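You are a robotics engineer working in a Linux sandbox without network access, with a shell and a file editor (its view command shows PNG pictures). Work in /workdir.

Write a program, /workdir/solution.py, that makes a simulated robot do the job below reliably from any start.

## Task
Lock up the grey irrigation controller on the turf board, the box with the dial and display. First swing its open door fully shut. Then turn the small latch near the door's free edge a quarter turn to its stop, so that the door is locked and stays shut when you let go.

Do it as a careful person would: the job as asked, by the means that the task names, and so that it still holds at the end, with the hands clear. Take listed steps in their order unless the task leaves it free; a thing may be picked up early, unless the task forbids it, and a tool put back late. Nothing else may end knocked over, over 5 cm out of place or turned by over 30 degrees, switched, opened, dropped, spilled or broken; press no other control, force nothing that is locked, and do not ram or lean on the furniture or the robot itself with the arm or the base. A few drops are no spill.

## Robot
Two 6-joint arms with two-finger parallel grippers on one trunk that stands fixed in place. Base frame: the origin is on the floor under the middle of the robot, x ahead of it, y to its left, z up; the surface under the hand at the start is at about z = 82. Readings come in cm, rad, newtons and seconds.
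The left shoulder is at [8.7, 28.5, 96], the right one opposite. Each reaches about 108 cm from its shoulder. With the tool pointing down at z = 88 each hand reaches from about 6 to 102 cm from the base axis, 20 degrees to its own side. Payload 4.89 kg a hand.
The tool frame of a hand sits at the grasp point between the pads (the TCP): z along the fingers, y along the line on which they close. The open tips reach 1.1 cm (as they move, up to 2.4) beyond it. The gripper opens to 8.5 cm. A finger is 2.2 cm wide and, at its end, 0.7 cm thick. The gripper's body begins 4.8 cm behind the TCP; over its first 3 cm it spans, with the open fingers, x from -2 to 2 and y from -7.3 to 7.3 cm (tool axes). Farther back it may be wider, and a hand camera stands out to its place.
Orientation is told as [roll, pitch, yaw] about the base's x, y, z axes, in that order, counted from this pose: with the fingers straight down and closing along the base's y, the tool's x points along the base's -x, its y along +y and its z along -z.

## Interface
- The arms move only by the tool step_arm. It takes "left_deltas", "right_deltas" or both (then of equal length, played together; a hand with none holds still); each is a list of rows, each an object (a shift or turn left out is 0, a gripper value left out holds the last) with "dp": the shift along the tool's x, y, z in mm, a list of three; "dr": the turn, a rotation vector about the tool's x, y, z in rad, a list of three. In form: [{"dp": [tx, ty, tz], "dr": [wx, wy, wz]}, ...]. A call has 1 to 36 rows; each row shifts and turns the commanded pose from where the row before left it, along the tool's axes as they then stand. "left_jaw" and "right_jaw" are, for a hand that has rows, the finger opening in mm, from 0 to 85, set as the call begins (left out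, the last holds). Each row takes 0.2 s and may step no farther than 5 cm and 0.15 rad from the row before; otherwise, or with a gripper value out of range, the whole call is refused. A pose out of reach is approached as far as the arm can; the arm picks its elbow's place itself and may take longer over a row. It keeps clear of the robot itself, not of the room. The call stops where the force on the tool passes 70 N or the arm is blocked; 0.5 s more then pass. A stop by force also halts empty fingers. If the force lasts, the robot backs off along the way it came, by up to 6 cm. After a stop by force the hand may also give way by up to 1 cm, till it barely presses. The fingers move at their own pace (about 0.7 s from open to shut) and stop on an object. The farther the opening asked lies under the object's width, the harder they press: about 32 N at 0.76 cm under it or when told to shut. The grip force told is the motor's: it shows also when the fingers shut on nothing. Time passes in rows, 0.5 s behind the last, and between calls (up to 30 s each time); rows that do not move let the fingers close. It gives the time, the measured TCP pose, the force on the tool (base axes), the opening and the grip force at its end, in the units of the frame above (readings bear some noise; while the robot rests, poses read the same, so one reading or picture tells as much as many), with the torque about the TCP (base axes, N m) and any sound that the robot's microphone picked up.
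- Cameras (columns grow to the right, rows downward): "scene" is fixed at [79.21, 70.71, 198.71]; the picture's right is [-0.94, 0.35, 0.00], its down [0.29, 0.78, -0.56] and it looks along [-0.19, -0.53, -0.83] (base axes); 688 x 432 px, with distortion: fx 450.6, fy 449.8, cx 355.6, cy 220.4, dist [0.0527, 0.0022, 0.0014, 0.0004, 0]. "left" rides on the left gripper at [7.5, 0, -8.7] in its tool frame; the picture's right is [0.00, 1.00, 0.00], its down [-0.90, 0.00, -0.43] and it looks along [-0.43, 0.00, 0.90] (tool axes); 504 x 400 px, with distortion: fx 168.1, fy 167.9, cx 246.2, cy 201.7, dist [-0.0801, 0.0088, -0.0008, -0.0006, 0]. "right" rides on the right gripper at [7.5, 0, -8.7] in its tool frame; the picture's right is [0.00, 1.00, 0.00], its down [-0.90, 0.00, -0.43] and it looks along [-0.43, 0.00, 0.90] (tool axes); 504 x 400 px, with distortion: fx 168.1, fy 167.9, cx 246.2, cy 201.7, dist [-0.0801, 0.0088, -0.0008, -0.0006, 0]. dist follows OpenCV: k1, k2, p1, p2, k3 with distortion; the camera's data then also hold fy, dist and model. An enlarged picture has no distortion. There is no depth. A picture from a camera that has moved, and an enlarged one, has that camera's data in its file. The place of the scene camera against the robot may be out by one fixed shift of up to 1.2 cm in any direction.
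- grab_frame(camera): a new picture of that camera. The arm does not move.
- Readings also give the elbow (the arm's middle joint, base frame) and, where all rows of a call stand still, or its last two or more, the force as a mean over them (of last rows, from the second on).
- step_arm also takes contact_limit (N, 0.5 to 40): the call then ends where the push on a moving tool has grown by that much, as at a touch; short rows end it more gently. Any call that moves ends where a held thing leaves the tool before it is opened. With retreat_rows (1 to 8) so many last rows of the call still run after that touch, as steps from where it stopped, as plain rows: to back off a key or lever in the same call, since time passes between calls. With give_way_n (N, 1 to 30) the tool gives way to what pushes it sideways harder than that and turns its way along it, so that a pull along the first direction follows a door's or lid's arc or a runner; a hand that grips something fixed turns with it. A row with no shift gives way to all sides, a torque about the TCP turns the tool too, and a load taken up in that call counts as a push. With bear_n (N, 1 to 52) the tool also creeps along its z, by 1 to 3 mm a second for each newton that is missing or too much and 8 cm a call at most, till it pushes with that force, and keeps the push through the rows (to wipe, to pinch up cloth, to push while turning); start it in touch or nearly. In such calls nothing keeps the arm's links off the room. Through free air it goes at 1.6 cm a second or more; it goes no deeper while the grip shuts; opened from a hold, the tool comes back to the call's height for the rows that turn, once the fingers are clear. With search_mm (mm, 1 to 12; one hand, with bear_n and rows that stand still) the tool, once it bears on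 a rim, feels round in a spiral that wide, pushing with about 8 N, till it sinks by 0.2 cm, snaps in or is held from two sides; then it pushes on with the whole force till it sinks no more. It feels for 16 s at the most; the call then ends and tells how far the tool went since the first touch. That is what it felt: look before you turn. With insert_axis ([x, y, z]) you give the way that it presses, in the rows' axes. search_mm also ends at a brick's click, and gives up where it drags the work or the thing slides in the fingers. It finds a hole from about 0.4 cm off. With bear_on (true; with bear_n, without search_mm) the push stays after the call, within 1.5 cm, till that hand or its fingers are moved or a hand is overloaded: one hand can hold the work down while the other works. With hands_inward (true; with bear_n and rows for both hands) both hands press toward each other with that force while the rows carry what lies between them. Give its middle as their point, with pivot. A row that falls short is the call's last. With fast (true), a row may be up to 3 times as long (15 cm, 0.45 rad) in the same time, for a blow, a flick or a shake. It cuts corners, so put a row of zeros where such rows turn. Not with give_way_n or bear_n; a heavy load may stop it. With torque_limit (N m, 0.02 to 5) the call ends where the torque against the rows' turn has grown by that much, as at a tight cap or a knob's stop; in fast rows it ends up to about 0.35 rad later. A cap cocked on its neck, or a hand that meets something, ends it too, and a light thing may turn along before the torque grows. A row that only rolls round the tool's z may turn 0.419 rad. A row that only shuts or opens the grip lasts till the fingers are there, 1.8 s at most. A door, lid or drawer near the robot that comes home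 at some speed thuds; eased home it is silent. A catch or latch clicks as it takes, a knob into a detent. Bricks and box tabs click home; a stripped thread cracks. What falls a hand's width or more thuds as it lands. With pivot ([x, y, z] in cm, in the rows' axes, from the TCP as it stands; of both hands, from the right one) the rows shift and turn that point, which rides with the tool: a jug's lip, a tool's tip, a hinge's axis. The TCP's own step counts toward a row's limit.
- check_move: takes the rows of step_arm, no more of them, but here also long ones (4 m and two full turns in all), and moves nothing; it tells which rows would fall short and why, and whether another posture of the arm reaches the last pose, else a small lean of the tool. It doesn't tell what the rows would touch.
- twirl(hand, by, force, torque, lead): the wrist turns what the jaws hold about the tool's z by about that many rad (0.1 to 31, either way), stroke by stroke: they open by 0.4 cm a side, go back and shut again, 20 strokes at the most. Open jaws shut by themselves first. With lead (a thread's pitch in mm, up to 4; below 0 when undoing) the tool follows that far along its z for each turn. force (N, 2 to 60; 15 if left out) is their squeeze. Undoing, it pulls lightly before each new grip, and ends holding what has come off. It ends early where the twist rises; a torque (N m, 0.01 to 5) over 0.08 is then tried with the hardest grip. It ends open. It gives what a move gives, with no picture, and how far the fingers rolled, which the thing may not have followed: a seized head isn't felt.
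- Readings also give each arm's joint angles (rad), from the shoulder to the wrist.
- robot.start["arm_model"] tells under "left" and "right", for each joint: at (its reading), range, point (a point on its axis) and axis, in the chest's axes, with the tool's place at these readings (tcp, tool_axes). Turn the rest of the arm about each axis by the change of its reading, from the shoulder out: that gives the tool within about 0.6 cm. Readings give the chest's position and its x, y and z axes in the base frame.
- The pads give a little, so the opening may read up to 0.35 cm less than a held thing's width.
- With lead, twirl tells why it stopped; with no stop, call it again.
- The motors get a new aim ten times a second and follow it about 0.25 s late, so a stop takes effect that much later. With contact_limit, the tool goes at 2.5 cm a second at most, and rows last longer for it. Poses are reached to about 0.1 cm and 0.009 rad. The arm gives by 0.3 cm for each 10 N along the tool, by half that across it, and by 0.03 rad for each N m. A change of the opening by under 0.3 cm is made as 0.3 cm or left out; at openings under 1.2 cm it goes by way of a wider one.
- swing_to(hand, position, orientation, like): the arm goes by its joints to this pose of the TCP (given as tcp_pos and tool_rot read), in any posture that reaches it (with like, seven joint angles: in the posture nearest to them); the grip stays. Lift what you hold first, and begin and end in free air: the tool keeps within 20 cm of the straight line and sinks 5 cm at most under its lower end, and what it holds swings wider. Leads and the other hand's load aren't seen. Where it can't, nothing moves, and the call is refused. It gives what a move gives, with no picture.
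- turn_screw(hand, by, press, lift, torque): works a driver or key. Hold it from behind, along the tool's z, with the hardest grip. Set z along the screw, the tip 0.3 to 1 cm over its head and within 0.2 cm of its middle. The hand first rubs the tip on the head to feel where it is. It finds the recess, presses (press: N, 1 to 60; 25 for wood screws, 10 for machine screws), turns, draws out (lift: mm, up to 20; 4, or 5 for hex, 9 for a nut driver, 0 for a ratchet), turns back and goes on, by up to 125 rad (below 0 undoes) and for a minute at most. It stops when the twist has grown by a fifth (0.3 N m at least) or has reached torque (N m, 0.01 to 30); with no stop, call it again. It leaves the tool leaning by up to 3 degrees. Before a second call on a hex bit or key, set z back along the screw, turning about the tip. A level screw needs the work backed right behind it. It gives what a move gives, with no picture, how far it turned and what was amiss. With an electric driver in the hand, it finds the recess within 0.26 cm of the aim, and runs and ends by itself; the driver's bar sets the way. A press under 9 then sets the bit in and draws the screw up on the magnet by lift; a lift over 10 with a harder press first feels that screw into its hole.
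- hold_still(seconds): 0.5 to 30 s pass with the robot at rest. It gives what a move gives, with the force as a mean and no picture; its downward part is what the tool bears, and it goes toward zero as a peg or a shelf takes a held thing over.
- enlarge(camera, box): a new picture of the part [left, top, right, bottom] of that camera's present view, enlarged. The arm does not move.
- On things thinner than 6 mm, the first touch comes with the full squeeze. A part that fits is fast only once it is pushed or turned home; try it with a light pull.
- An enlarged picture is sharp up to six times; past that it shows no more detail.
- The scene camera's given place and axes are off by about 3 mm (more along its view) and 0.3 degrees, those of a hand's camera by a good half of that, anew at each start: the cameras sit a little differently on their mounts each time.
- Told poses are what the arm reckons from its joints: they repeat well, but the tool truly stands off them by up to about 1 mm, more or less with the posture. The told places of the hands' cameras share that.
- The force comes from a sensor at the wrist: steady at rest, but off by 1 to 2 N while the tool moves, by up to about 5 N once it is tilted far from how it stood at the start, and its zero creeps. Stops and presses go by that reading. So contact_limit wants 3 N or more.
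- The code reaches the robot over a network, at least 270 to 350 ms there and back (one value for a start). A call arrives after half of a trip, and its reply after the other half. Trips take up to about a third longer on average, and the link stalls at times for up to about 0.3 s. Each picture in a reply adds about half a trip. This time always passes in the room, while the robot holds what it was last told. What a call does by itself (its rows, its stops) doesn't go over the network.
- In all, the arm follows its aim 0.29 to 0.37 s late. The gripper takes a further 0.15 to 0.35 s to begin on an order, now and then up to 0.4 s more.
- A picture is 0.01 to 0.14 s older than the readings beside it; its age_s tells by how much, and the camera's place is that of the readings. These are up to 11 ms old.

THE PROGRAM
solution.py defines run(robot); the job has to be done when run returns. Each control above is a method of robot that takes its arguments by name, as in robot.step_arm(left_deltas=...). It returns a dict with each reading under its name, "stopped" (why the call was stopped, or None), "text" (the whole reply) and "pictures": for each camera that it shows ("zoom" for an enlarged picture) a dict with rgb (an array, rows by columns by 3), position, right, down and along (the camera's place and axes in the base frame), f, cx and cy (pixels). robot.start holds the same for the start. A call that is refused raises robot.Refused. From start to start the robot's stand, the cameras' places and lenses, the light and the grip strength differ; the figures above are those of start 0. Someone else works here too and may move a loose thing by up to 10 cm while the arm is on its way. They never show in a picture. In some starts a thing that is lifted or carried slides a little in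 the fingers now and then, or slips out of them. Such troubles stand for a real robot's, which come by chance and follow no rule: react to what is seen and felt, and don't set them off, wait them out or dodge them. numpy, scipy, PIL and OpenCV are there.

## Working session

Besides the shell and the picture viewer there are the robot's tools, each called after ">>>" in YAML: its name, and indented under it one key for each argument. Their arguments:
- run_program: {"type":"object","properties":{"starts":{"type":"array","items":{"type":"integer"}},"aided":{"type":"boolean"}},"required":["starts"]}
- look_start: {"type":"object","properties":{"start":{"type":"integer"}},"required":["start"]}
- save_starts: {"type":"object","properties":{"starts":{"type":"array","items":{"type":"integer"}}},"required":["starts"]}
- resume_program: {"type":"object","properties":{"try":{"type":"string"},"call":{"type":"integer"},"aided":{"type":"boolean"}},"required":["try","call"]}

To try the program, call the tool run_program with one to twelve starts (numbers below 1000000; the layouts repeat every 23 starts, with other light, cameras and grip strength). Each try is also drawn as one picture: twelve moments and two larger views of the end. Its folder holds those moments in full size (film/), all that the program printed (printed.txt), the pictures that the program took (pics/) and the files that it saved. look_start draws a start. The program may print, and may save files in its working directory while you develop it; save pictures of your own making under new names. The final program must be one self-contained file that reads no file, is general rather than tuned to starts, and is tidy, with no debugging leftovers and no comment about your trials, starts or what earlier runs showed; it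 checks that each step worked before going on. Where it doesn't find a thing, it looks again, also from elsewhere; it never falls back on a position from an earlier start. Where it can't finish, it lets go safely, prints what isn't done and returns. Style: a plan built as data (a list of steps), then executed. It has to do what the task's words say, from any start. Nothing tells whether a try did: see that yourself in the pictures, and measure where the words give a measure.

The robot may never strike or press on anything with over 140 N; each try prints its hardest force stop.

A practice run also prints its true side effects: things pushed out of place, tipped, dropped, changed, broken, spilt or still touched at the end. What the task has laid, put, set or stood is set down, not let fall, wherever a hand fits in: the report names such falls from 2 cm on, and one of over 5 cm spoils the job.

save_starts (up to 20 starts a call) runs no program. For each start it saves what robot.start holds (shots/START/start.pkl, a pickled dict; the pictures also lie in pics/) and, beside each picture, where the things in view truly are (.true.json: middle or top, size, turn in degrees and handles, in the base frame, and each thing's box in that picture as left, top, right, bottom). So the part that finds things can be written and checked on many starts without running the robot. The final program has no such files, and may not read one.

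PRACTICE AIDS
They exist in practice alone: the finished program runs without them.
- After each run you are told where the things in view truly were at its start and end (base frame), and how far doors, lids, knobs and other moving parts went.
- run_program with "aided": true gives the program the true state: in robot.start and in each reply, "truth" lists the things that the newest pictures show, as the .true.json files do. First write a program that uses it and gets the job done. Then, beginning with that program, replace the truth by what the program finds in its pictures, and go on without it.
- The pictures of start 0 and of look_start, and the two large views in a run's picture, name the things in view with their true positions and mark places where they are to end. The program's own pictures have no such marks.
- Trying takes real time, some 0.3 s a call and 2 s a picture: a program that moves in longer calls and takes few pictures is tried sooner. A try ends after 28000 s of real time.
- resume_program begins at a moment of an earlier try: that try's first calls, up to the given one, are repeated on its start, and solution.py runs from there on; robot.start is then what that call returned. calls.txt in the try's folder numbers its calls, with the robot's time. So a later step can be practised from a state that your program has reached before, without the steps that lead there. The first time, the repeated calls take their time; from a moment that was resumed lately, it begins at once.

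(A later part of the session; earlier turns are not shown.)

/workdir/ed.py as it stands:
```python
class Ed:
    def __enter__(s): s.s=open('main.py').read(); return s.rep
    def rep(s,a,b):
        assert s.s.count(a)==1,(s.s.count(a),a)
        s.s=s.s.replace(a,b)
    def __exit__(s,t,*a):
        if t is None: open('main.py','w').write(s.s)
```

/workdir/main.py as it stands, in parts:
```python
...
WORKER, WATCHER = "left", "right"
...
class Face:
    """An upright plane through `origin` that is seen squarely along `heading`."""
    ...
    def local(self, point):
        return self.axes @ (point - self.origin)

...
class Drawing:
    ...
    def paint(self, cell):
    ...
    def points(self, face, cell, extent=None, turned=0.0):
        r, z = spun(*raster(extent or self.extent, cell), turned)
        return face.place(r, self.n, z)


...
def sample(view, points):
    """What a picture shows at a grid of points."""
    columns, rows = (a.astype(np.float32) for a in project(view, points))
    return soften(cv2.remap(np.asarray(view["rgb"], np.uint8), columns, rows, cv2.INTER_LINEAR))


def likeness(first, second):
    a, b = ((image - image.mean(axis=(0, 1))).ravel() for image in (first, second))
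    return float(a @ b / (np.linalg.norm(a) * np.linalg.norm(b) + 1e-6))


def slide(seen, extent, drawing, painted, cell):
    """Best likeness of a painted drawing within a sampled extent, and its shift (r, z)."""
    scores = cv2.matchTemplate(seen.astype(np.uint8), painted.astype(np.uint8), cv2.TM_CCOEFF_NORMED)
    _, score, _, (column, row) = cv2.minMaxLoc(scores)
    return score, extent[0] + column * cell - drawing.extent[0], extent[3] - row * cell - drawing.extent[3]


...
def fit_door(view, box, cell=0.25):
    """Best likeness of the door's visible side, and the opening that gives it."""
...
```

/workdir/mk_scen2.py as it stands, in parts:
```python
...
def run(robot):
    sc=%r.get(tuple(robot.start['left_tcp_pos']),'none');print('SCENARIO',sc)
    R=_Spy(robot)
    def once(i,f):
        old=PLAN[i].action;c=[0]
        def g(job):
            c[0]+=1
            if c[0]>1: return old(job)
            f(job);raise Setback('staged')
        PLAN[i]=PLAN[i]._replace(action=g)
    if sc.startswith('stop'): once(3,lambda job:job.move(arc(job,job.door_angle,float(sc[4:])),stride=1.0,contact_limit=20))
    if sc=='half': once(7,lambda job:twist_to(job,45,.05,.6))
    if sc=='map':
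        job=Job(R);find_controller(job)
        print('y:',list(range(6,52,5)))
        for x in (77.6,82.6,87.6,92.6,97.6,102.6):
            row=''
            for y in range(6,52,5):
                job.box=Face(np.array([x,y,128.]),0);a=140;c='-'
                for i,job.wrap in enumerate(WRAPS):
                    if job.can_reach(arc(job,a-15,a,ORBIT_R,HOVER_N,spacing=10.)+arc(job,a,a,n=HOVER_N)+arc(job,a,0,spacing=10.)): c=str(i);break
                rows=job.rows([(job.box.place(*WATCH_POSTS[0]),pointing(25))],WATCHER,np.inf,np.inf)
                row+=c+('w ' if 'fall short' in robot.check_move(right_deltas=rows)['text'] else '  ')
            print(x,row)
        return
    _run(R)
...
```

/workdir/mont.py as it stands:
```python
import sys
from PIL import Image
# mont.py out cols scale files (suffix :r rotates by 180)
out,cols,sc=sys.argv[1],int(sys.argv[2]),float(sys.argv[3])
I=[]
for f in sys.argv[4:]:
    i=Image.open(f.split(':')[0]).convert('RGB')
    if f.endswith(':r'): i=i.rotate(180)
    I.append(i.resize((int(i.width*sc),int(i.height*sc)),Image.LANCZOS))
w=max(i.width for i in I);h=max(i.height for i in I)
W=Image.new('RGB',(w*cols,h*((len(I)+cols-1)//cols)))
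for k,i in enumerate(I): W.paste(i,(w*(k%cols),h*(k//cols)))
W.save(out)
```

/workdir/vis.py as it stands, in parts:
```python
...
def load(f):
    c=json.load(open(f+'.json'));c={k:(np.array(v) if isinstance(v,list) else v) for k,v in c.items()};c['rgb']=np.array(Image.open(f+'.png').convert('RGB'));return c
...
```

>>> run_program:
  starts: [22,23,24,25,26]

```text
start 22: the program ran to its end; ended at 113 s after 77 calls; force stops 0; side effects: none; picture: runs/011_start22/film.png
truly, at the start (base frame, cm): controller door middle [84.1, 43.5, 127.7], turned to 140.3 degrees (shut 0.0, open 165.0); door latch middle [76.8, 53.4, 125.8], turned to 0.0 degrees (shut 90.0, open 0.0)
truly, at the end (base frame, cm): controller door middle [84.0, 18.5, 127.7], turned to 28.9 degrees (shut 0.0, open 165.0); door latch middle [77.5, 8.1, 125.8], turned to 0.0 degrees (shut 90.0, open 0.0); terminal cover middle [92.4, 12.0, 122.4], turned -90.0 degrees; controller start button middle [92.8, 13.6, 132.4], slid to -0.0 (shut 0.0, open 0.2); next button middle [92.8, 16.0, 132.4], slid to -0.0 (shut 0.0, open 0.2); controller dial middle [92.4, 6.9, 133.4], turned to 0.0 degrees (shut 0.0, open 315.0); plus button middle [92.8, 18.5, 132.4], slid to -0.0 (shut 0.0, open 0.2); station module middle [65.3, 16.0, 83.7], turned -96.0 degrees; station module middle [66.8, 9.4, 83.7], turned -76.0 degrees; cross screwdriver middle [54.5, 17.0, 83.5], turned -86.0 degrees; rain sensor test pin middle [96.4, -19.0, 146.5], slid to -0.0 (shut 0.0, open 0.4); station module middle [65.6, 3.0, 83.7], turned -93.0 degrees; station module middle [66.3, 22.5, 83.7], turned -82.0 degrees; insulating tape middle [54.5, -1.5, 82.9], turned -90.0 degrees; sensor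 cord middle [98.1, -6.3, 119.7]; drip timer door middle [92.8, -8.6, 100.7], turned to 0.0 degrees (shut 0.0, open 115.0)
truly, parts that move: controller door turns from 0 (shut) to 165 (open) degrees: 140.3 at the start, 28.9 to 140.3 on the way, 28.9 at the end; door latch turns from 90 (shut) to 0 (open) degrees: 0 at the start, 0 to 0 on the way, 0 at the end; rain sensor test pin slides from 0 (shut) to 4 (open) mm: -0 at the start, -0 to -0 on the way, -0 at the end; station one bleed lever turns from 0 (shut) to 90 (open) degrees: 0 at the start, 0 to 0 on the way, 0 at the end; station one diaphragm stem slides from 0 (shut) to 6 (open) mm: -0 at the start, -0 to -0 on the way, -0 at the end; minus button slides from 0 (shut) to 2 (open) mm: -0 at the start, -0 to -0 on the way, -0 at the end; plus button slides from 0 (shut) to 2 (open) mm: -0 at the start, -0 to -0 on the way, -0 at the end; next button slides from 0 (shut) to 2 (open) mm: -0 at the start, -0 to -0 on the way, -0 at the end
SCENARIO stop30
    spot_box [0.973, ([93.82, 30.47, 127.76], 0.0)]
    fit_box [0.964, ([92.98, 30.84, 128.05], 0.08)]
    fit_box [0.924, ([93.12, 30.82, 128.04], -0.46)]
    fit_door [0.961, 138.5]
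Could not swing the door to: staged.
## swing the door to False t 55.4 tcp [75.14, 8.88, 120.59] F [-0.8, -0.8, -0.5] M [-0.07, -0.11, 0.07] gap 0.0 18.2 | box ([93.12, 30.82, 128.04], -0.46) door 138.5 latch None None twist -1.8
    fit_door [0.174, 22.0]
    fit_door [0.416, 89.0]
    fit_door [0.369, 91.0]
    fit_door [0.413, 89.0]
    fit_door [0.476, 27.5]
    fit_door [0.414, 89.0]
Could not find the door: the door can't be made out.
## find the door False t 67.1 tcp [67.47, 10.93, 121.46] F [0.3, -0.7, -0.9] M [-0.08, -0.18, 0.03] gap 0.0 19.1 | box ([93.12, 30.82, 128.04], -0.46) door 138.5 latch None None twist -1.9
    fit_door [0.166, 22.0]
    fit_door [0.297, 123.5]
    fit_door [0.373, 92.0]
    fit_door [0.3, 124.0]
    fit_door [0.46, 27.5]
    fit_door [0.299, 124.0]
Could not find the door: the door can't be made out.
## find the door False t 83.2 tcp [59.8, 12.9, 122.32] F [0.3, -1.0, -0.6] M [-0.06, -0.12, 0.08] gap 0.0 18.6 | box ([93.12, 30.82, 128.04], -0.46) door 138.5 latch None None twist -1.9
    fit_door [0.164, 22.0]
    fit_door [0.309, 124.0]
    fit_door [0.367, 92.0]
    fit_door [0.296, 124.0]
    fit_door [0.462, 27.5]
    fit_door [0.305, 123.5]
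Could not find the door: the door can't be made out.
## find the door False t 97.1 tcp [59.81, 12.89, 122.32] F [-0.2, -1.1, -0.3] M [-0.06, -0.1, 0.1] gap 0.0 18.5 | box ([93.12, 30.82, 128.04], -0.46) door 138.5 latch None None twist -1.9
    fit_door [0.178, 22.0]
    fit_door [0.299, 124.0]
    fit_door [0.381, 92.0]
    fit_door [0.303, 124.0]
    fit_door [0.463, 27.5]
    fit_door [0.299, 123.5]
Could not find the door: the door can't be made out.
## find the door False t 110.8 tcp [59.81, 12.89, 122.32] F [-0.4, -1.3, -0.3] M [-0.05, -0.1, 0.14] gap 0.0 18.9 | box ([93.12, 30.82, 128.04], -0.46) door 138.5 latch None None twist -1.9
Not done: find the door; reach behind the door; swing the door to; press the door home; find the latch; grip the latch; turn the latch to its stop; let go of the latch; check that the door is locked; take the hand clear.

start 23: the program ran to its end; ended at 138 s after 50 calls; force stops 0; side effects: none; picture: runs/011_start23/film.png
truly, at the start (base frame, cm): controller door middle [79.1, 43.5, 127.7], turned to 140.3 degrees (shut 0.0, open 165.0); door latch middle [71.8, 53.4, 125.8], turned to 0.0 degrees (shut 90.0, open 0.0)
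truly, at the end (base frame, cm): controller door middle [86.1, 15.9, 127.7], turned to 0.0 degrees (shut 0.0, open 165.0); door latch middle [85.4, 3.5, 125.8], turned to 90.0 degrees (shut 90.0, open 0.0); rain sensor test pin middle [91.4, -19.0, 146.5], slid to -0.0 (shut 0.0, open 0.4); receiver antenna middle [93.4, -5.5, 139.9], turned to 0.0 degrees (shut 0.0, open 90.0); rain bypass switch middle [93.8, -12.5, 133.8], slid to -0.0 (shut 0.0, open 1.3); station one bleed lever middle [85.6, -35.8, 110.6], turned to 0.0 degrees (shut 0.0, open 90.0); station one diaphragm stem middle [86.4, -38.0, 112.5], slid to -0.0 (shut 0.0, open 0.6); sensor cord middle [93.1, -6.3, 119.7]
truly, parts that move: controller door turns from 0 (shut) to 165 (open) degrees: 140.3 at the start, -0 to 140.3 on the way, 0 at the end; door latch turns from 90 (shut) to 0 (open) degrees: 0 at the start, 0 to 90 on the way, 90 at the end; minus button slides from 0 (shut) to 2 (open) mm: -0 at the start, -0 to -0 on the way, -0 at the end; plus button slides from 0 (shut) to 2 (open) mm: -0 at the start, -0 to -0 on the way, -0 at the end; next button slides from 0 (shut) to 2 (open) mm: -0 at the start, -0 to -0 on the way, -0 at the end; program slider slides from 0 (shut) to 20 (open) mm: 0 at the start, 0 to 0 on the way, 0 at the end; rain sensor test pin slides from 0 (shut) to 4 (open) mm: -0 at the start, -0 to -0 on the way, -0 at the end; station one bleed lever turns from 0 (shut) to 90 (open) degrees: 0 at the start, 0 to 0 on the way, 0 at the end
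SCENARIO stop75
    spot_box [0.975, ([87.59, 31.07, 128.05], 0.0)]
    fit_box [0.973, ([87.68, 30.89, 128.14], 0.45)]
    fit_box [0.956, ([87.79, 30.87, 128.09], 0.35)]
    fit_door [0.972, 140.0]
Could not swing the door to: staged.
## swing the door to False t 46.8 tcp [58.8, 27.08, 121.27] F [1.8, 2.4, 0.5] M [-0.14, 0.14, -0.4] gap 0.0 28.4 | box ([87.79, 30.87, 128.09], 0.35) door 140.0 latch None None twist -9.5
    fit_door [0.944, 74.0]
    fit_door [0.817, 12.0]
      . 84.8 [83.27, 3.31, 120.58] [1.7, 4.0, -0.9] [-0.09, -0.15, -0.51] ['stopped in row 20 (left hand): the force on the tool changed']
    fit_latch [0.805, 27.153, -2.375, 0.011]
    fit_latch [0.847, 27.116, -2.173, 0.255]
      . 124.5 [82.4, 3.72, 125.79] [2.2, 4.9, -0.5] [0.04, -0.24, -0.31] ['stopped in row 15 (left hand): the torque grew by the amount']
    fit_latch [0.75, 27.106, -2.19, 91.36]
    fit_door [0.788, 0.0]
The door is shut and its latch is turned to the stop.

start 24: the program ran to its end; ended at 185 s after 66 calls; force stops 0; side effects: none; picture: runs/011_start24/film.png
truly, at the start (base frame, cm): controller door middle [79.1, 38.6, 127.7], turned to 140.3 degrees (shut 0.0, open 165.0); door latch middle [71.8, 48.4, 125.8], turned to 0.0 degrees (shut 90.0, open 0.0)
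truly, at the end (base frame, cm): controller door middle [86.1, 10.9, 127.7], turned to 0.0 degrees (shut 0.0, open 165.0); door latch middle [85.4, -1.4, 125.8], turned to 90.0 degrees (shut 90.0, open 0.0); rain sensor test pin middle [91.4, -24.0, 146.5], slid to -0.0 (shut 0.0, open 0.4); receiver antenna middle [93.4, -10.5, 139.9], turned to 0.0 degrees (shut 0.0, open 90.0); rain bypass switch middle [93.9, -17.5, 133.8], slid to -0.0 (shut 0.0, open 1.3)
truly, parts that move: controller door turns from 0 (shut) to 165 (open) degrees: 140.3 at the start, -0 to 140.3 on the way, 0 at the end; door latch turns from 90 (shut) to 0 (open) degrees: 0 at the start, 0 to 90 on the way, 90 at the end; minus button slides from 0 (shut) to 2 (open) mm: -0 at the start, -0 to -0 on the way, -0 at the end; controller dial turns from 0 (shut) to 315 (open) degrees: 0 at the start, 0 to 0 on the way, 0 at the end; rain sensor test pin slides from 0 (shut) to 4 (open) mm: -0 at the start, -0 to -0 on the way, -0 at the end; rain bypass switch slides from 0 (shut) to 13 (open) mm: -0 at the start, -0 to -0 on the way, -0 at the end; plus button slides from 0 (shut) to 2 (open) mm: -0 at the start, -0 to -0 on the way, -0 at the end; next button slides from 0 (shut) to 2 (open) mm: -0 at the start, -0 to -0 on the way, -0 at the end
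SCENARIO half
    spot_box [0.98, ([87.44, 25.76, 128.13], 0.0)]
    fit_box [0.978, ([86.48, 25.99, 128.11], 0.96)]
    fit_box [0.966, ([86.9, 25.93, 128.13], 0.25)]
    fit_door [0.962, 141.5]
    fit_door [0.826, 12.5]
      . 72.2 [83.16, -1.73, 120.65] [1.5, 4.8, -4.1] [0.03, -0.48, -0.71] ['stopped in row 28 (left hand): the force on the tool changed']
    fit_latch [0.832, 27.542, -2.377, 0.927]
    fit_latch [0.861, 27.291, -2.127, -0.141]
Could not turn the latch to its stop: staged.
## turn the latch to its stop False t 107.1 tcp [82.28, -1.35, 125.93] F [-6.3, 8.9, -4.0] M [0.23, -0.5, -0.63] gap 0.6 25.7 | box ([87.64, 25.93, 128.13], 0.25) door 12.0 latch [84.26, -1.5, 125.88] 0.4 twist 44.4
    fit_door [0.815, 1.5]
      . 135.3 [83.16, -1.55, 120.53] [0.3, 4.1, -3.4] [0.01, -0.43, -0.61] ['stopped in row 16 (left hand): the force on the tool changed']
    fit_latch [0.809, 27.537, -2.375, 44.818]
    fit_latch [0.841, 27.303, -2.119, 45.314]
      . 171.0 [82.26, -1.47, 125.86] [2.4, 4.4, -4.0] [0.14, -0.54, -0.73] ['stopped in row 15 (left hand): the torque grew by the amount']
    fit_latch [0.783, 27.287, -2.148, 90.198]
    fit_door [0.817, 1.5]
The door is shut and its latch is turned to the stop.

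start 25: the program ran to its end; ended at 60 s after 171 calls; force stops 0; side effects: none; picture: runs/011_start25/film.png
truly, at the start (base frame, cm): controller door middle [84.1, 43.6, 127.7], turned to 140.3 degrees (shut 0.0, open 165.0); door latch middle [76.8, 53.4, 125.8], turned to 0.0 degrees (shut 90.0, open 0.0)
truly, at the end (base frame, cm): controller door middle [84.1, 43.6, 127.7], turned to 140.3 degrees (shut 0.0, open 165.0); door latch middle [76.8, 53.4, 125.8], turned to 0.0 degrees (shut 90.0, open 0.0)
truly, parts that move: controller door turns from 0 (shut) to 165 (open) degrees: 140.3 at the start, 140.3 to 140.3 on the way, 140.3 at the end; door latch turns from 90 (shut) to 0 (open) degrees: 0 at the start, 0 to 0 on the way, 0 at the end
SCENARIO map
    spot_box [0.971, ([90.56, 30.88, 127.84], 0.0)]
    fit_box [0.978, ([92.08, 30.7, 128.11], -0.85)]
    fit_box [0.963, ([91.98, 30.66, 128.11], -0.4)]
y: [6, 11, 16, 21, 26, 31, 36, 41, 46, 51]
77.6 -  0w 0w 0w 0w 0  0  0  0  1  
82.6 0  0  0  0  0  0  0  0  1  1  
87.6 -  0  0  0  0  0  0  0  1  1  
92.6 -  -  0  0  0  0  0  1  1  2  
97.6 -  -  -  0  0  0  1  1  2  2  
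102.6 -  -  -  -  0  1  1  1  2  2

start 26: the program ran to its end; ended at 136 s after 49 calls; force stops 0; side effects: none; picture: runs/011_start26/film.png
truly, at the start (base frame, cm): controller door middle [79.1, 43.5, 127.7], turned to 140.3 degrees (shut 0.0, open 165.0); door latch middle [71.8, 53.4, 125.8], turned to 0.0 degrees (shut 90.0, open 0.0)
truly, at the end (base frame, cm): controller door middle [86.1, 15.9, 127.7], turned to -0.0 degrees (shut 0.0, open 165.0); door latch middle [85.4, 3.5, 125.8], turned to 90.0 degrees (shut 90.0, open 0.0); rain sensor test pin middle [91.4, -19.0, 146.5], slid to -0.0 (shut 0.0, open 0.4); receiver antenna middle [93.4, -5.5, 139.9], turned to 0.0 degrees (shut 0.0, open 90.0); rain bypass switch middle [93.8, -12.5, 133.8], slid to -0.0 (shut 0.0, open 1.3)
truly, parts that move: controller door turns from 0 (shut) to 165 (open) degrees: 140.3 at the start, -0 to 140.3 on the way, -0 at the end; door latch turns from 90 (shut) to 0 (open) degrees: 0 at the start, 0 to 90 on the way, 90 at the end; minus button slides from 0 (shut) to 2 (open) mm: -0 at the start, -0 to -0 on the way, -0 at the end; plus button slides from 0 (shut) to 2 (open) mm: -0 at the start, -0 to -0 on the way, -0 at the end; next button slides from 0 (shut) to 2 (open) mm: -0 at the start, -0 to -0 on the way, -0 at the end; controller start button slides from 0 (shut) to 2 (open) mm: -0 at the start, -0 to -0 on the way, -0 at the end; program slider slides from 0 (shut) to 20 (open) mm: 0 at the start, 0 to 0 on the way, 0 at the end; rain sensor test pin slides from 0 (shut) to 4 (open) mm: -0 at the start, -0 to -0 on the way, -0 at the end
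SCENARIO stop20
    spot_box [0.978, ([87.5, 30.93, 128.05], 0.0)]
    fit_box [0.966, ([87.77, 30.94, 128.37], -0.55)]
    fit_box [0.932, ([87.7, 30.89, 128.26], -0.05)]
    fit_door [0.926, 139.5]
Could not swing the door to: staged.
## swing the door to False t 57.5 tcp [73.58, 6.22, 120.96] F [3.7, -0.7, -0.2] M [0.01, 0.08, -0.03] gap 0.0 21.3 | box ([87.7, 30.89, 128.26], -0.05) door 139.5 latch None None twist -0.5
    fit_door [0.686, 20.0]
    fit_door [0.679, 11.5]
      . 84.3 [83.12, 3.42, 120.86] [3.7, -0.7, 0.2] [0.03, 0.13, 0.1] ['stopped in row 22 (left hand): the force on the tool changed']
    fit_latch [0.816, 27.048, -2.182, 0.384]
    fit_latch [0.872, 27.482, -2.157, -0.523]
      . 123.0 [82.28, 3.72, 126.04] [2.0, 1.7, 0.8] [0.1, 0.13, 0.11] ['stopped in row 15 (left hand): the torque grew by the amount']
    fit_latch [0.761, 27.489, -2.153, 90.6]
    fit_door [0.687, 0.5]
The door is shut and its latch is turned to the stop.
```

```bash
cd /workdir && cp main.py main_011.py && cat > e3.py <<'EOF'
from ed import Ed
with Ed() as rep:
    rep("(60, 26, 12), (52, 36, 22)]","(60, 24, 12), (30, 41, 22)]")
    rep("def fit_door(view, box, cell=0.25):","def fit_door(view, box, cell=0.25, slack=0.75):")
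    rep('''        painted = drawing.paint(cell)
        for angle''','''        painted = drawing.paint(cell)
        extent = tuple(np.add(drawing.extent, (0, 0, -slack, slack)))
        for angle''')
    rep('''                found.append((likeness(sample(view, drawing.points(door, cell)), painted), angle))
''','''                seen = sample(view, drawing.points(door, cell, extent))
                found.append((slide(seen, extent, drawing, painted, cell)[0], angle))
''')
EOF
python e3.py && cat > t6.py <<'EOF'
import glob,re,numpy as np,time
import main as M, main_011 as O
from vis import load
for d in sorted(glob.glob('runs/009_*'))+['runs/010_start%d'%k for k in (7,15,17,19)]+['runs/011_start%d'%k for k in (22,23,24,26)]:
    t=open(d+'/printed.txt').read()
    a,b=re.findall(r'fit_box \[.*?, \((\[.*?\]), (.*?)\)',t)[1];box=M.Face(np.array(eval(a)),float(b));out=[]
    for f in sorted(glob.glob(d+'/pics/*_zoom.png'))[2:]:
        v=load(f[:-4]); e=box.local(v['position'])
        if abs(e[0]-27.4)<1 and abs(e[2]+2.2)<1: continue
        t0=time.time();n=M.fit_door(v,box);dt=time.time()-t0
        out.append('%.2f>%.2f@%.1f'%(O.fit_door(v,box)[0],*n))
    print(d[5:],*out[:9],'%.2fs'%dt)
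EOF
python t6.py
```

```text
009_start10 0.97>0.97@141.0 0.78>0.91@11.5 0.79>0.92@-0.5 0.51s
009_start3 0.98>0.97@140.0 0.89>0.91@11.5 0.89>0.92@-0.5 0.51s
009_start4 0.97>0.97@139.5 0.89>0.90@11.5 0.92>0.92@-0.5 0.50s
009_start5 0.98>0.98@140.5 0.85>0.92@12.0 0.84>0.92@-0.5 0.49s
009_start6 0.97>0.98@141.0 0.73>0.91@11.5 0.73>0.92@0.0 0.51s
009_start7 0.97>0.97@140.0 0.88>0.91@11.5 0.89>0.91@0.5 0.89>0.91@0.0 0.51s
009_start8 0.97>0.97@139.5 0.88>0.92@11.5 0.87>0.93@-0.5 0.52s
009_start9 0.96>0.98@140.0 0.80>0.92@12.0 0.80>0.92@0.0 0.52s
010_start7 0.97>0.97@139.5 0.88>0.91@11.5 0.88>0.92@0.5 0.46s
010_start15 0.98>0.98@141.0 0.84>0.92@12.5 0.85>0.92@-0.5 0.49s
010_start17 0.98>0.98@140.0 0.88>0.92@12.0 0.88>0.92@0.0 0.49s
010_start19 0.97>0.98@141.0 0.84>0.91@11.0 0.70>0.80@0.0 0.70>0.79@0.0 0.69>0.78@0.0 0.68>0.77@0.0 0.56s
011_start22 0.96>0.97@139.0 0.17>0.28@26.0 0.42>0.43@90.5 0.37>0.37@91.0 0.41>0.43@90.5 0.48>0.48@27.5 0.41>0.43@90.5 0.17>0.24@25.5 0.30>0.30@124.5 0.44s
011_start23 0.97>0.97@140.0 0.94>0.94@74.0 0.82>0.92@12.0 0.79>0.91@0.0 0.53s
011_start24 0.96>0.98@141.5 0.82>0.92@12.5 0.83>0.93@-0.5 0.83>0.92@-0.5 0.47s
011_start26 0.93>0.97@140.0 0.69>0.92@20.0 0.68>0.93@11.5 0.69>0.92@-0.5 0.50s
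```

```bash
cd /workdir && grep -n "WATCH_POSTS =\|slack" main.py && cat > e4.py <<'EOF'
from ed import Ed
with Ed() as rep:
    rep('''        for camera, convincing in ((WATCHER, 0.6), (WORKER, 0.75)):
''','''        for camera in (WATCHER, WORKER):
''')
    rep("if score > convincing:","if score > 0.7:")
EOF
python e4.py && sed "s|^for d in .*|for d in ['runs/010_start20','runs/010_start21']:|; s|out\[:9\]|out|" t6.py > t7.py && python t7.py
sed -i "s|^S=.*|S={22:'stop30',27:'stop38',28:'stop45',29:'post3'}|" mk_scen2.py
python - <<'EOF'
s=open('/workdir/mk_scen2.py').read()
if "sc=='post3'" not in s:
    s=s.replace("    if sc=='map':","""    if sc=='post3':
        f=fit_door;c=[0]
        def g(*a):
            r=f(*a);c[0]+=1
            if c[0]>4: c[0]=0;return r
            return (0,r[1])
        globals()['fit_door']=g
    if sc=='map':""")
    open('/workdir/mk_scen2.py','w').write(s)
EOF
python mk_scen2.py && python -c "import solution"
```

```text
54:WATCH_POSTS = [(56, 36, 10), (60, 24, 12), (30, 41, 22)]
258:def fit_door(view, box, cell=0.25, slack=0.75):
263:        extent = tuple(np.add(drawing.extent, (0, 0, -slack, slack)))
010_start20 0.98>0.98@140.0 0.97>0.97@140.5 0.98>0.98@140.0 0.89>0.91@12.5 0.51>0.53@44.0 0.86>0.93@12.5 0.88>0.92@-0.5 0.87>0.93@-0.5 0.53s
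010_start21 0.97>0.97@140.0 0.97>0.97@141.5 0.97>0.97@140.0 0.97>0.97@141.5 0.97>0.97@140.0 0.77>0.91@12.0 0.54>0.56@43.5 0.76>0.91@11.5 0.53>0.55@43.5 0.65>0.91@12.0 0.78>0.91@-0.5 0.76>0.91@-1.0 0.65>0.92@-0.5 0.53s
```

>>> run_program:
  starts: [22,27,28,29]

```text
start 22: the program ran to its end; ended at 152 s after 60 calls; force stops 0; side effects: none; picture: runs/012_start22/film.png
truly, at the start (base frame, cm): controller door middle [84.1, 43.5, 127.7], turned to 140.3 degrees (shut 0.0, open 165.0); door latch middle [76.8, 53.4, 125.8], turned to 0.0 degrees (shut 90.0, open 0.0)
truly, at the end (base frame, cm): controller door middle [91.1, 15.9, 127.7], turned to 0.0 degrees (shut 0.0, open 165.0); door latch middle [90.4, 3.5, 125.8], turned to 90.0 degrees (shut 90.0, open 0.0); rain sensor test pin middle [96.4, -19.0, 146.5], slid to -0.0 (shut 0.0, open 0.4); receiver antenna middle [98.4, -5.5, 139.9], turned to 0.0 degrees (shut 0.0, open 90.0); rain bypass switch middle [98.8, -12.5, 133.8], slid to -0.0 (shut 0.0, open 1.3); station one bleed lever middle [90.6, -35.8, 110.6], turned to 0.0 degrees (shut 0.0, open 90.0); station one diaphragm stem middle [91.4, -38.0, 112.5], slid to -0.0 (shut 0.0, open 0.6)
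truly, parts that move: controller door turns from 0 (shut) to 165 (open) degrees: 140.3 at the start, -0 to 140.3 on the way, 0 at the end; door latch turns from 90 (shut) to 0 (open) degrees: 0 at the start, 0 to 90 on the way, 90 at the end; rain sensor test pin slides from 0 (shut) to 4 (open) mm: -0 at the start, -0 to -0 on the way, -0 at the end; station one bleed lever turns from 0 (shut) to 90 (open) degrees: 0 at the start, 0 to 0 on the way, 0 at the end; station one diaphragm stem slides from 0 (shut) to 6 (open) mm: -0 at the start, -0 to -0 on the way, -0 at the end; minus button slides from 0 (shut) to 2 (open) mm: -0 at the start, -0 to -0 on the way, -0 at the end; plus button slides from 0 (shut) to 2 (open) mm: -0 at the start, -0 to -0 on the way, -0 at the end; next button slides from 0 (shut) to 2 (open) mm: -0 at the start, -0 to -0 on the way, -0 at the end
SCENARIO stop30
    spot_box [0.973, ([93.82, 30.48, 127.77], 0.0)]
    fit_box [0.963, ([93.01, 30.86, 128.03], -0.25)]
    fit_box [0.925, ([93.07, 30.81, 128.05], -0.42)]
    fit_door [0.97, 139.0]
Could not swing the door to: staged.
## swing the door to False t 56.1 tcp [74.89, 8.87, 121.22] F [-0.8, -0.9, -0.3] M [-0.07, -0.1, 0.1] gap 0.0 17.0 | box ([93.07, 30.81, 128.05], -0.42) door 139.0 latch None None twist -0.9
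    fit_door [0.234, 25.5]
    fit_door [0.418, 90.0]
    fit_door [0.466, 90.5]
    fit_door [0.421, 90.0]
    fit_door [0.906, 29.5]
    fit_door [0.902, 11.5]
      . 100.3 [88.2, 3.3, 120.57] [-1.6, -1.5, -0.4] [-0.06, -0.13, 0.17] ['stopped in row 20 (left hand): the force on the tool changed']
    fit_latch [0.828, 26.894, -2.129, 0.803]
    fit_latch [0.877, 27.351, -2.251, -0.202]
      . 138.4 [87.24, 3.75, 125.86] [-1.5, -2.0, -0.6] [0.07, -0.11, 0.23] ['stopped in row 15 (left hand): the torque grew by the amount']
    fit_latch [0.783, 27.354, -2.262, 90.478]
    fit_door [0.911, 0.0]
The door is shut and its latch is turned to the stop.

start 27: the program ran to its end; ended at 145 s after 55 calls; force stops 0; side effects: none; picture: runs/012_start27/film.png
truly, at the start (base frame, cm): controller door middle [79.1, 38.5, 127.7], turned to 140.3 degrees (shut 0.0, open 165.0); door latch middle [71.8, 48.4, 125.8], turned to 0.0 degrees (shut 90.0, open 0.0)
truly, at the end (base frame, cm): controller door middle [86.1, 10.9, 127.7], turned to 0.0 degrees (shut 0.0, open 165.0); door latch middle [85.4, -1.5, 125.8], turned to 90.0 degrees (shut 90.0, open 0.0); rain sensor test pin middle [91.4, -24.0, 146.5], slid to -0.0 (shut 0.0, open 0.4); rain bypass switch middle [93.8, -17.5, 133.8], slid to -0.0 (shut 0.0, open 1.3); receiver antenna middle [93.4, -10.5, 139.9], turned to 0.0 degrees (shut 0.0, open 90.0); station one bleed lever middle [85.6, -40.8, 110.6], turned to 0.0 degrees (shut 0.0, open 90.0); station one diaphragm stem middle [86.4, -43.0, 112.5], slid to -0.0 (shut 0.0, open 0.6)
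truly, parts that move: controller door turns from 0 (shut) to 165 (open) degrees: 140.3 at the start, -0 to 140.3 on the way, 0 at the end; door latch turns from 90 (shut) to 0 (open) degrees: 0 at the start, 0 to 90 on the way, 90 at the end; controller dial turns from 0 (shut) to 315 (open) degrees: 0 at the start, 0 to 0 on the way, 0 at the end; minus button slides from 0 (shut) to 2 (open) mm: -0 at the start, -0 to -0 on the way, -0 at the end; rain sensor test pin slides from 0 (shut) to 4 (open) mm: -0 at the start, -0 to -0 on the way, -0 at the end; station one bleed lever turns from 0 (shut) to 90 (open) degrees: 0 at the start, 0 to 0 on the way, 0 at the end; station one diaphragm stem slides from 0 (shut) to 6 (open) mm: -0 at the start, -0 to -0 on the way, -0 at the end; plus button slides from 0 (shut) to 2 (open) mm: -0 at the start, -0 to -0 on the way, -0 at the end
SCENARIO stop38
    spot_box [0.978, ([87.43, 26.62, 127.51], 0.0)]
    fit_box [0.965, ([87.53, 26.2, 128.0], 0.41)]
    fit_box [0.926, ([87.66, 26.2, 127.95], 0.2)]
    fit_door [0.974, 140.0]
Could not swing the door to: staged.
## swing the door to False t 54.1 tcp [66.52, 6.56, 120.84] F [-1.2, 1.3, -1.0] M [-0.08, -0.07, -0.12] gap 0.0 32.3 | box ([87.66, 26.2, 127.95], 0.2) door 140.0 latch None None twist -2.6
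    fit_door [0.241, 19.0]
    fit_door [0.414, 155.5]
    fit_door [0.891, 38.0]
    fit_door [0.916, 12.0]
      . 92.5 [83.16, -1.3, 120.46] [-1.3, 0.8, -0.1] [0.0, 0.02, -0.12] ['stopped in row 22 (left hand): the force on the tool changed']
    fit_latch [0.841, 27.284, -1.954, -0.192]
    fit_latch [0.865, 27.526, -2.149, -0.574]
      . 131.5 [82.26, -1.38, 125.88] [-1.3, -0.1, -0.4] [0.08, -0.04, -0.08] ['stopped in row 15 (left hand): the torque grew by the amount']
    fit_latch [0.786, 27.523, -2.123, 89.87]
    fit_door [0.925, 0.0]
The door is shut and its latch is turned to the stop.

start 28: the program ran to its end; ended at 139 s after 49 calls; force stops 0; side effects: none; picture: runs/012_start28/film.png
truly, at the start (base frame, cm): controller door middle [84.1, 43.5, 127.7], turned to 140.3 degrees (shut 0.0, open 165.0); door latch middle [76.8, 53.4, 125.8], turned to 0.0 degrees (shut 90.0, open 0.0)
truly, at the end (base frame, cm): controller door middle [91.1, 15.9, 127.7], turned to 0.0 degrees (shut 0.0, open 165.0); door latch middle [90.4, 3.5, 125.8], turned to 90.0 degrees (shut 90.0, open 0.0); rain sensor test pin middle [96.4, -19.0, 146.5], slid to -0.0 (shut 0.0, open 0.4); rain bypass switch middle [98.8, -12.5, 133.8], slid to -0.0 (shut 0.0, open 1.3); receiver antenna middle [98.4, -5.5, 139.9], turned to 0.0 degrees (shut 0.0, open 90.0); station one bleed lever middle [90.6, -35.8, 110.6], turned to 0.0 degrees (shut 0.0, open 90.0); station one diaphragm stem middle [91.4, -38.0, 112.5], slid to -0.0 (shut 0.0, open 0.6)
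truly, parts that move: controller door turns from 0 (shut) to 165 (open) degrees: 140.3 at the start, -0 to 140.3 on the way, 0 at the end; door latch turns from 90 (shut) to 0 (open) degrees: 0 at the start, 0 to 90 on the way, 90 at the end; rain sensor test pin slides from 0 (shut) to 4 (open) mm: -0 at the start, -0 to -0 on the way, -0 at the end; rain bypass switch slides from 0 (shut) to 13 (open) mm: -0 at the start, -0 to -0 on the way, -0 at the end; station one bleed lever turns from 0 (shut) to 90 (open) degrees: 0 at the start, 0 to 0 on the way, 0 at the end; station one diaphragm stem slides from 0 (shut) to 6 (open) mm: -0 at the start, -0 to -0 on the way, -0 at the end; minus button slides from 0 (shut) to 2 (open) mm: -0 at the start, -0 to -0 on the way, -0 at the end; plus button slides from 0 (shut) to 2 (open) mm: -0 at the start, -0 to -0 on the way, -0 at the end
SCENARIO stop45
    spot_box [0.977, ([93.85, 30.95, 127.78], 0.0)]
    fit_box [0.982, ([92.73, 31.21, 127.97], -0.07)]
    fit_box [0.971, ([92.57, 31.14, 127.95], 0.62)]
    fit_door [0.97, 140.0]
Could not swing the door to: staged.
## swing the door to False t 54.0 tcp [69.42, 13.88, 120.84] F [-2.3, 4.7, -2.1] M [-0.16, -0.45, -0.5] gap 0.0 21.3 | box ([92.57, 31.14, 127.95], 0.62) door 140.0 latch None None twist -3.5
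    fit_door [0.884, 44.0]
    fit_door [0.914, 11.5]
      . 86.3 [88.14, 3.61, 120.44] [-1.7, 4.2, -1.9] [0.06, -0.47, -0.62] ['stopped in row 20 (left hand): the force on the tool changed']
    fit_latch [0.815, 27.488, -2.016, 0.707]
    fit_latch [0.842, 27.489, -2.15, -0.203]
      . 125.4 [87.2, 3.62, 125.85] [-2.3, 3.0, -2.3] [0.16, -0.53, -0.57] ['stopped in row 15 (left hand): the torque grew by the amount']
    fit_latch [0.749, 27.481, -2.133, 89.904]
    fit_door [0.927, 0.0]
The door is shut and its latch is turned to the stop.

start 29: the program ran to its end; ended at 167 s after 73 calls; force stops 0; side effects: none; picture: runs/012_start29/film.png
truly, at the start (base frame, cm): controller door middle [79.1, 43.6, 127.7], turned to 140.3 degrees (shut 0.0, open 165.0); door latch middle [71.8, 53.4, 125.8], turned to 0.0 degrees (shut 90.0, open 0.0)
truly, at the end (base frame, cm): controller door middle [86.1, 15.9, 127.7], turned to 0.0 degrees (shut 0.0, open 165.0); door latch middle [85.4, 3.6, 125.8], turned to 90.0 degrees (shut 90.0, open 0.0); receiver antenna middle [93.4, -5.5, 139.9], turned to 0.0 degrees (shut 0.0, open 90.0)
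truly, parts that move: controller door turns from 0 (shut) to 165 (open) degrees: 140.3 at the start, -0 to 140.3 on the way, 0 at the end; door latch turns from 90 (shut) to 0 (open) degrees: 0 at the start, 0 to 90 on the way, 90 at the end; minus button slides from 0 (shut) to 2 (open) mm: -0 at the start, -0 to -0 on the way, -0 at the end; plus button slides from 0 (shut) to 2 (open) mm: -0 at the start, -0 to -0 on the way, -0 at the end; program slider slides from 0 (shut) to 20 (open) mm: 0 at the start, 0 to 0 on the way, 0 at the end; next button slides from 0 (shut) to 2 (open) mm: -0 at the start, -0 to -0 on the way, -0 at the end; rain bypass switch slides from 0 (shut) to 13 (open) mm: -0 at the start, -0 to -0 on the way, -0 at the end; rain sensor test pin slides from 0 (shut) to 4 (open) mm: -0 at the start, -0 to -0 on the way, -0 at the end
SCENARIO post3
    spot_box [0.982, ([87.38, 30.9, 128.03], 0.0)]
    fit_box [0.98, ([87.52, 30.9, 128.13], -0.59)]
    fit_box [0.968, ([87.51, 30.87, 128.12], -0.27)]
    fit_door [0.978, 140.0]
    fit_door [0.963, 140.5]
    fit_door [0.978, 140.0]
    fit_door [0.965, 140.5]
    fit_door [0.976, 140.5]
    fit_door [0.923, 12.0]
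    fit_door [0.546, 43.5]
    fit_door [0.924, 11.5]
    fit_door [0.545, 43.5]
    fit_door [0.918, 13.0]
      . 98.9 [83.15, 3.4, 120.66] [4.8, -3.3, -1.3] [-0.07, -0.08, 0.44] ['stopped in row 25 (left hand): the force on the tool changed']
    fit_latch [0.807, 27.321, -2.253, 0.283]
    fit_latch [0.86, 27.225, -2.186, 0.644]
      . 137.3 [82.21, 3.71, 125.87] [4.9, -2.0, -0.7] [0.0, -0.06, 0.56] ['stopped in row 15 (left hand): the torque grew by the amount']
    fit_latch [0.769, 27.205, -2.183, 90.115]
    fit_door [0.928, 0.5]
    fit_door [0.913, 2.0]
    fit_door [0.926, 0.0]
    fit_door [0.911, 2.0]
    fit_door [0.925, 2.0]
The door is shut and its latch is turned to the stop.
```

```bash
cd /workdir && python mont.py pics/m.png 4 0.7 $(for d in 012_start22 012_start27 011_start26 012_start28; do ls runs/$d/pics/*_zoom.png | head -1; done) $(for d in 012_start22 012_start27 011_start26 012_start28; do ls runs/$d/pics/*_zoom.png | sed -n 2p; done)
```

```text
(no output)
```

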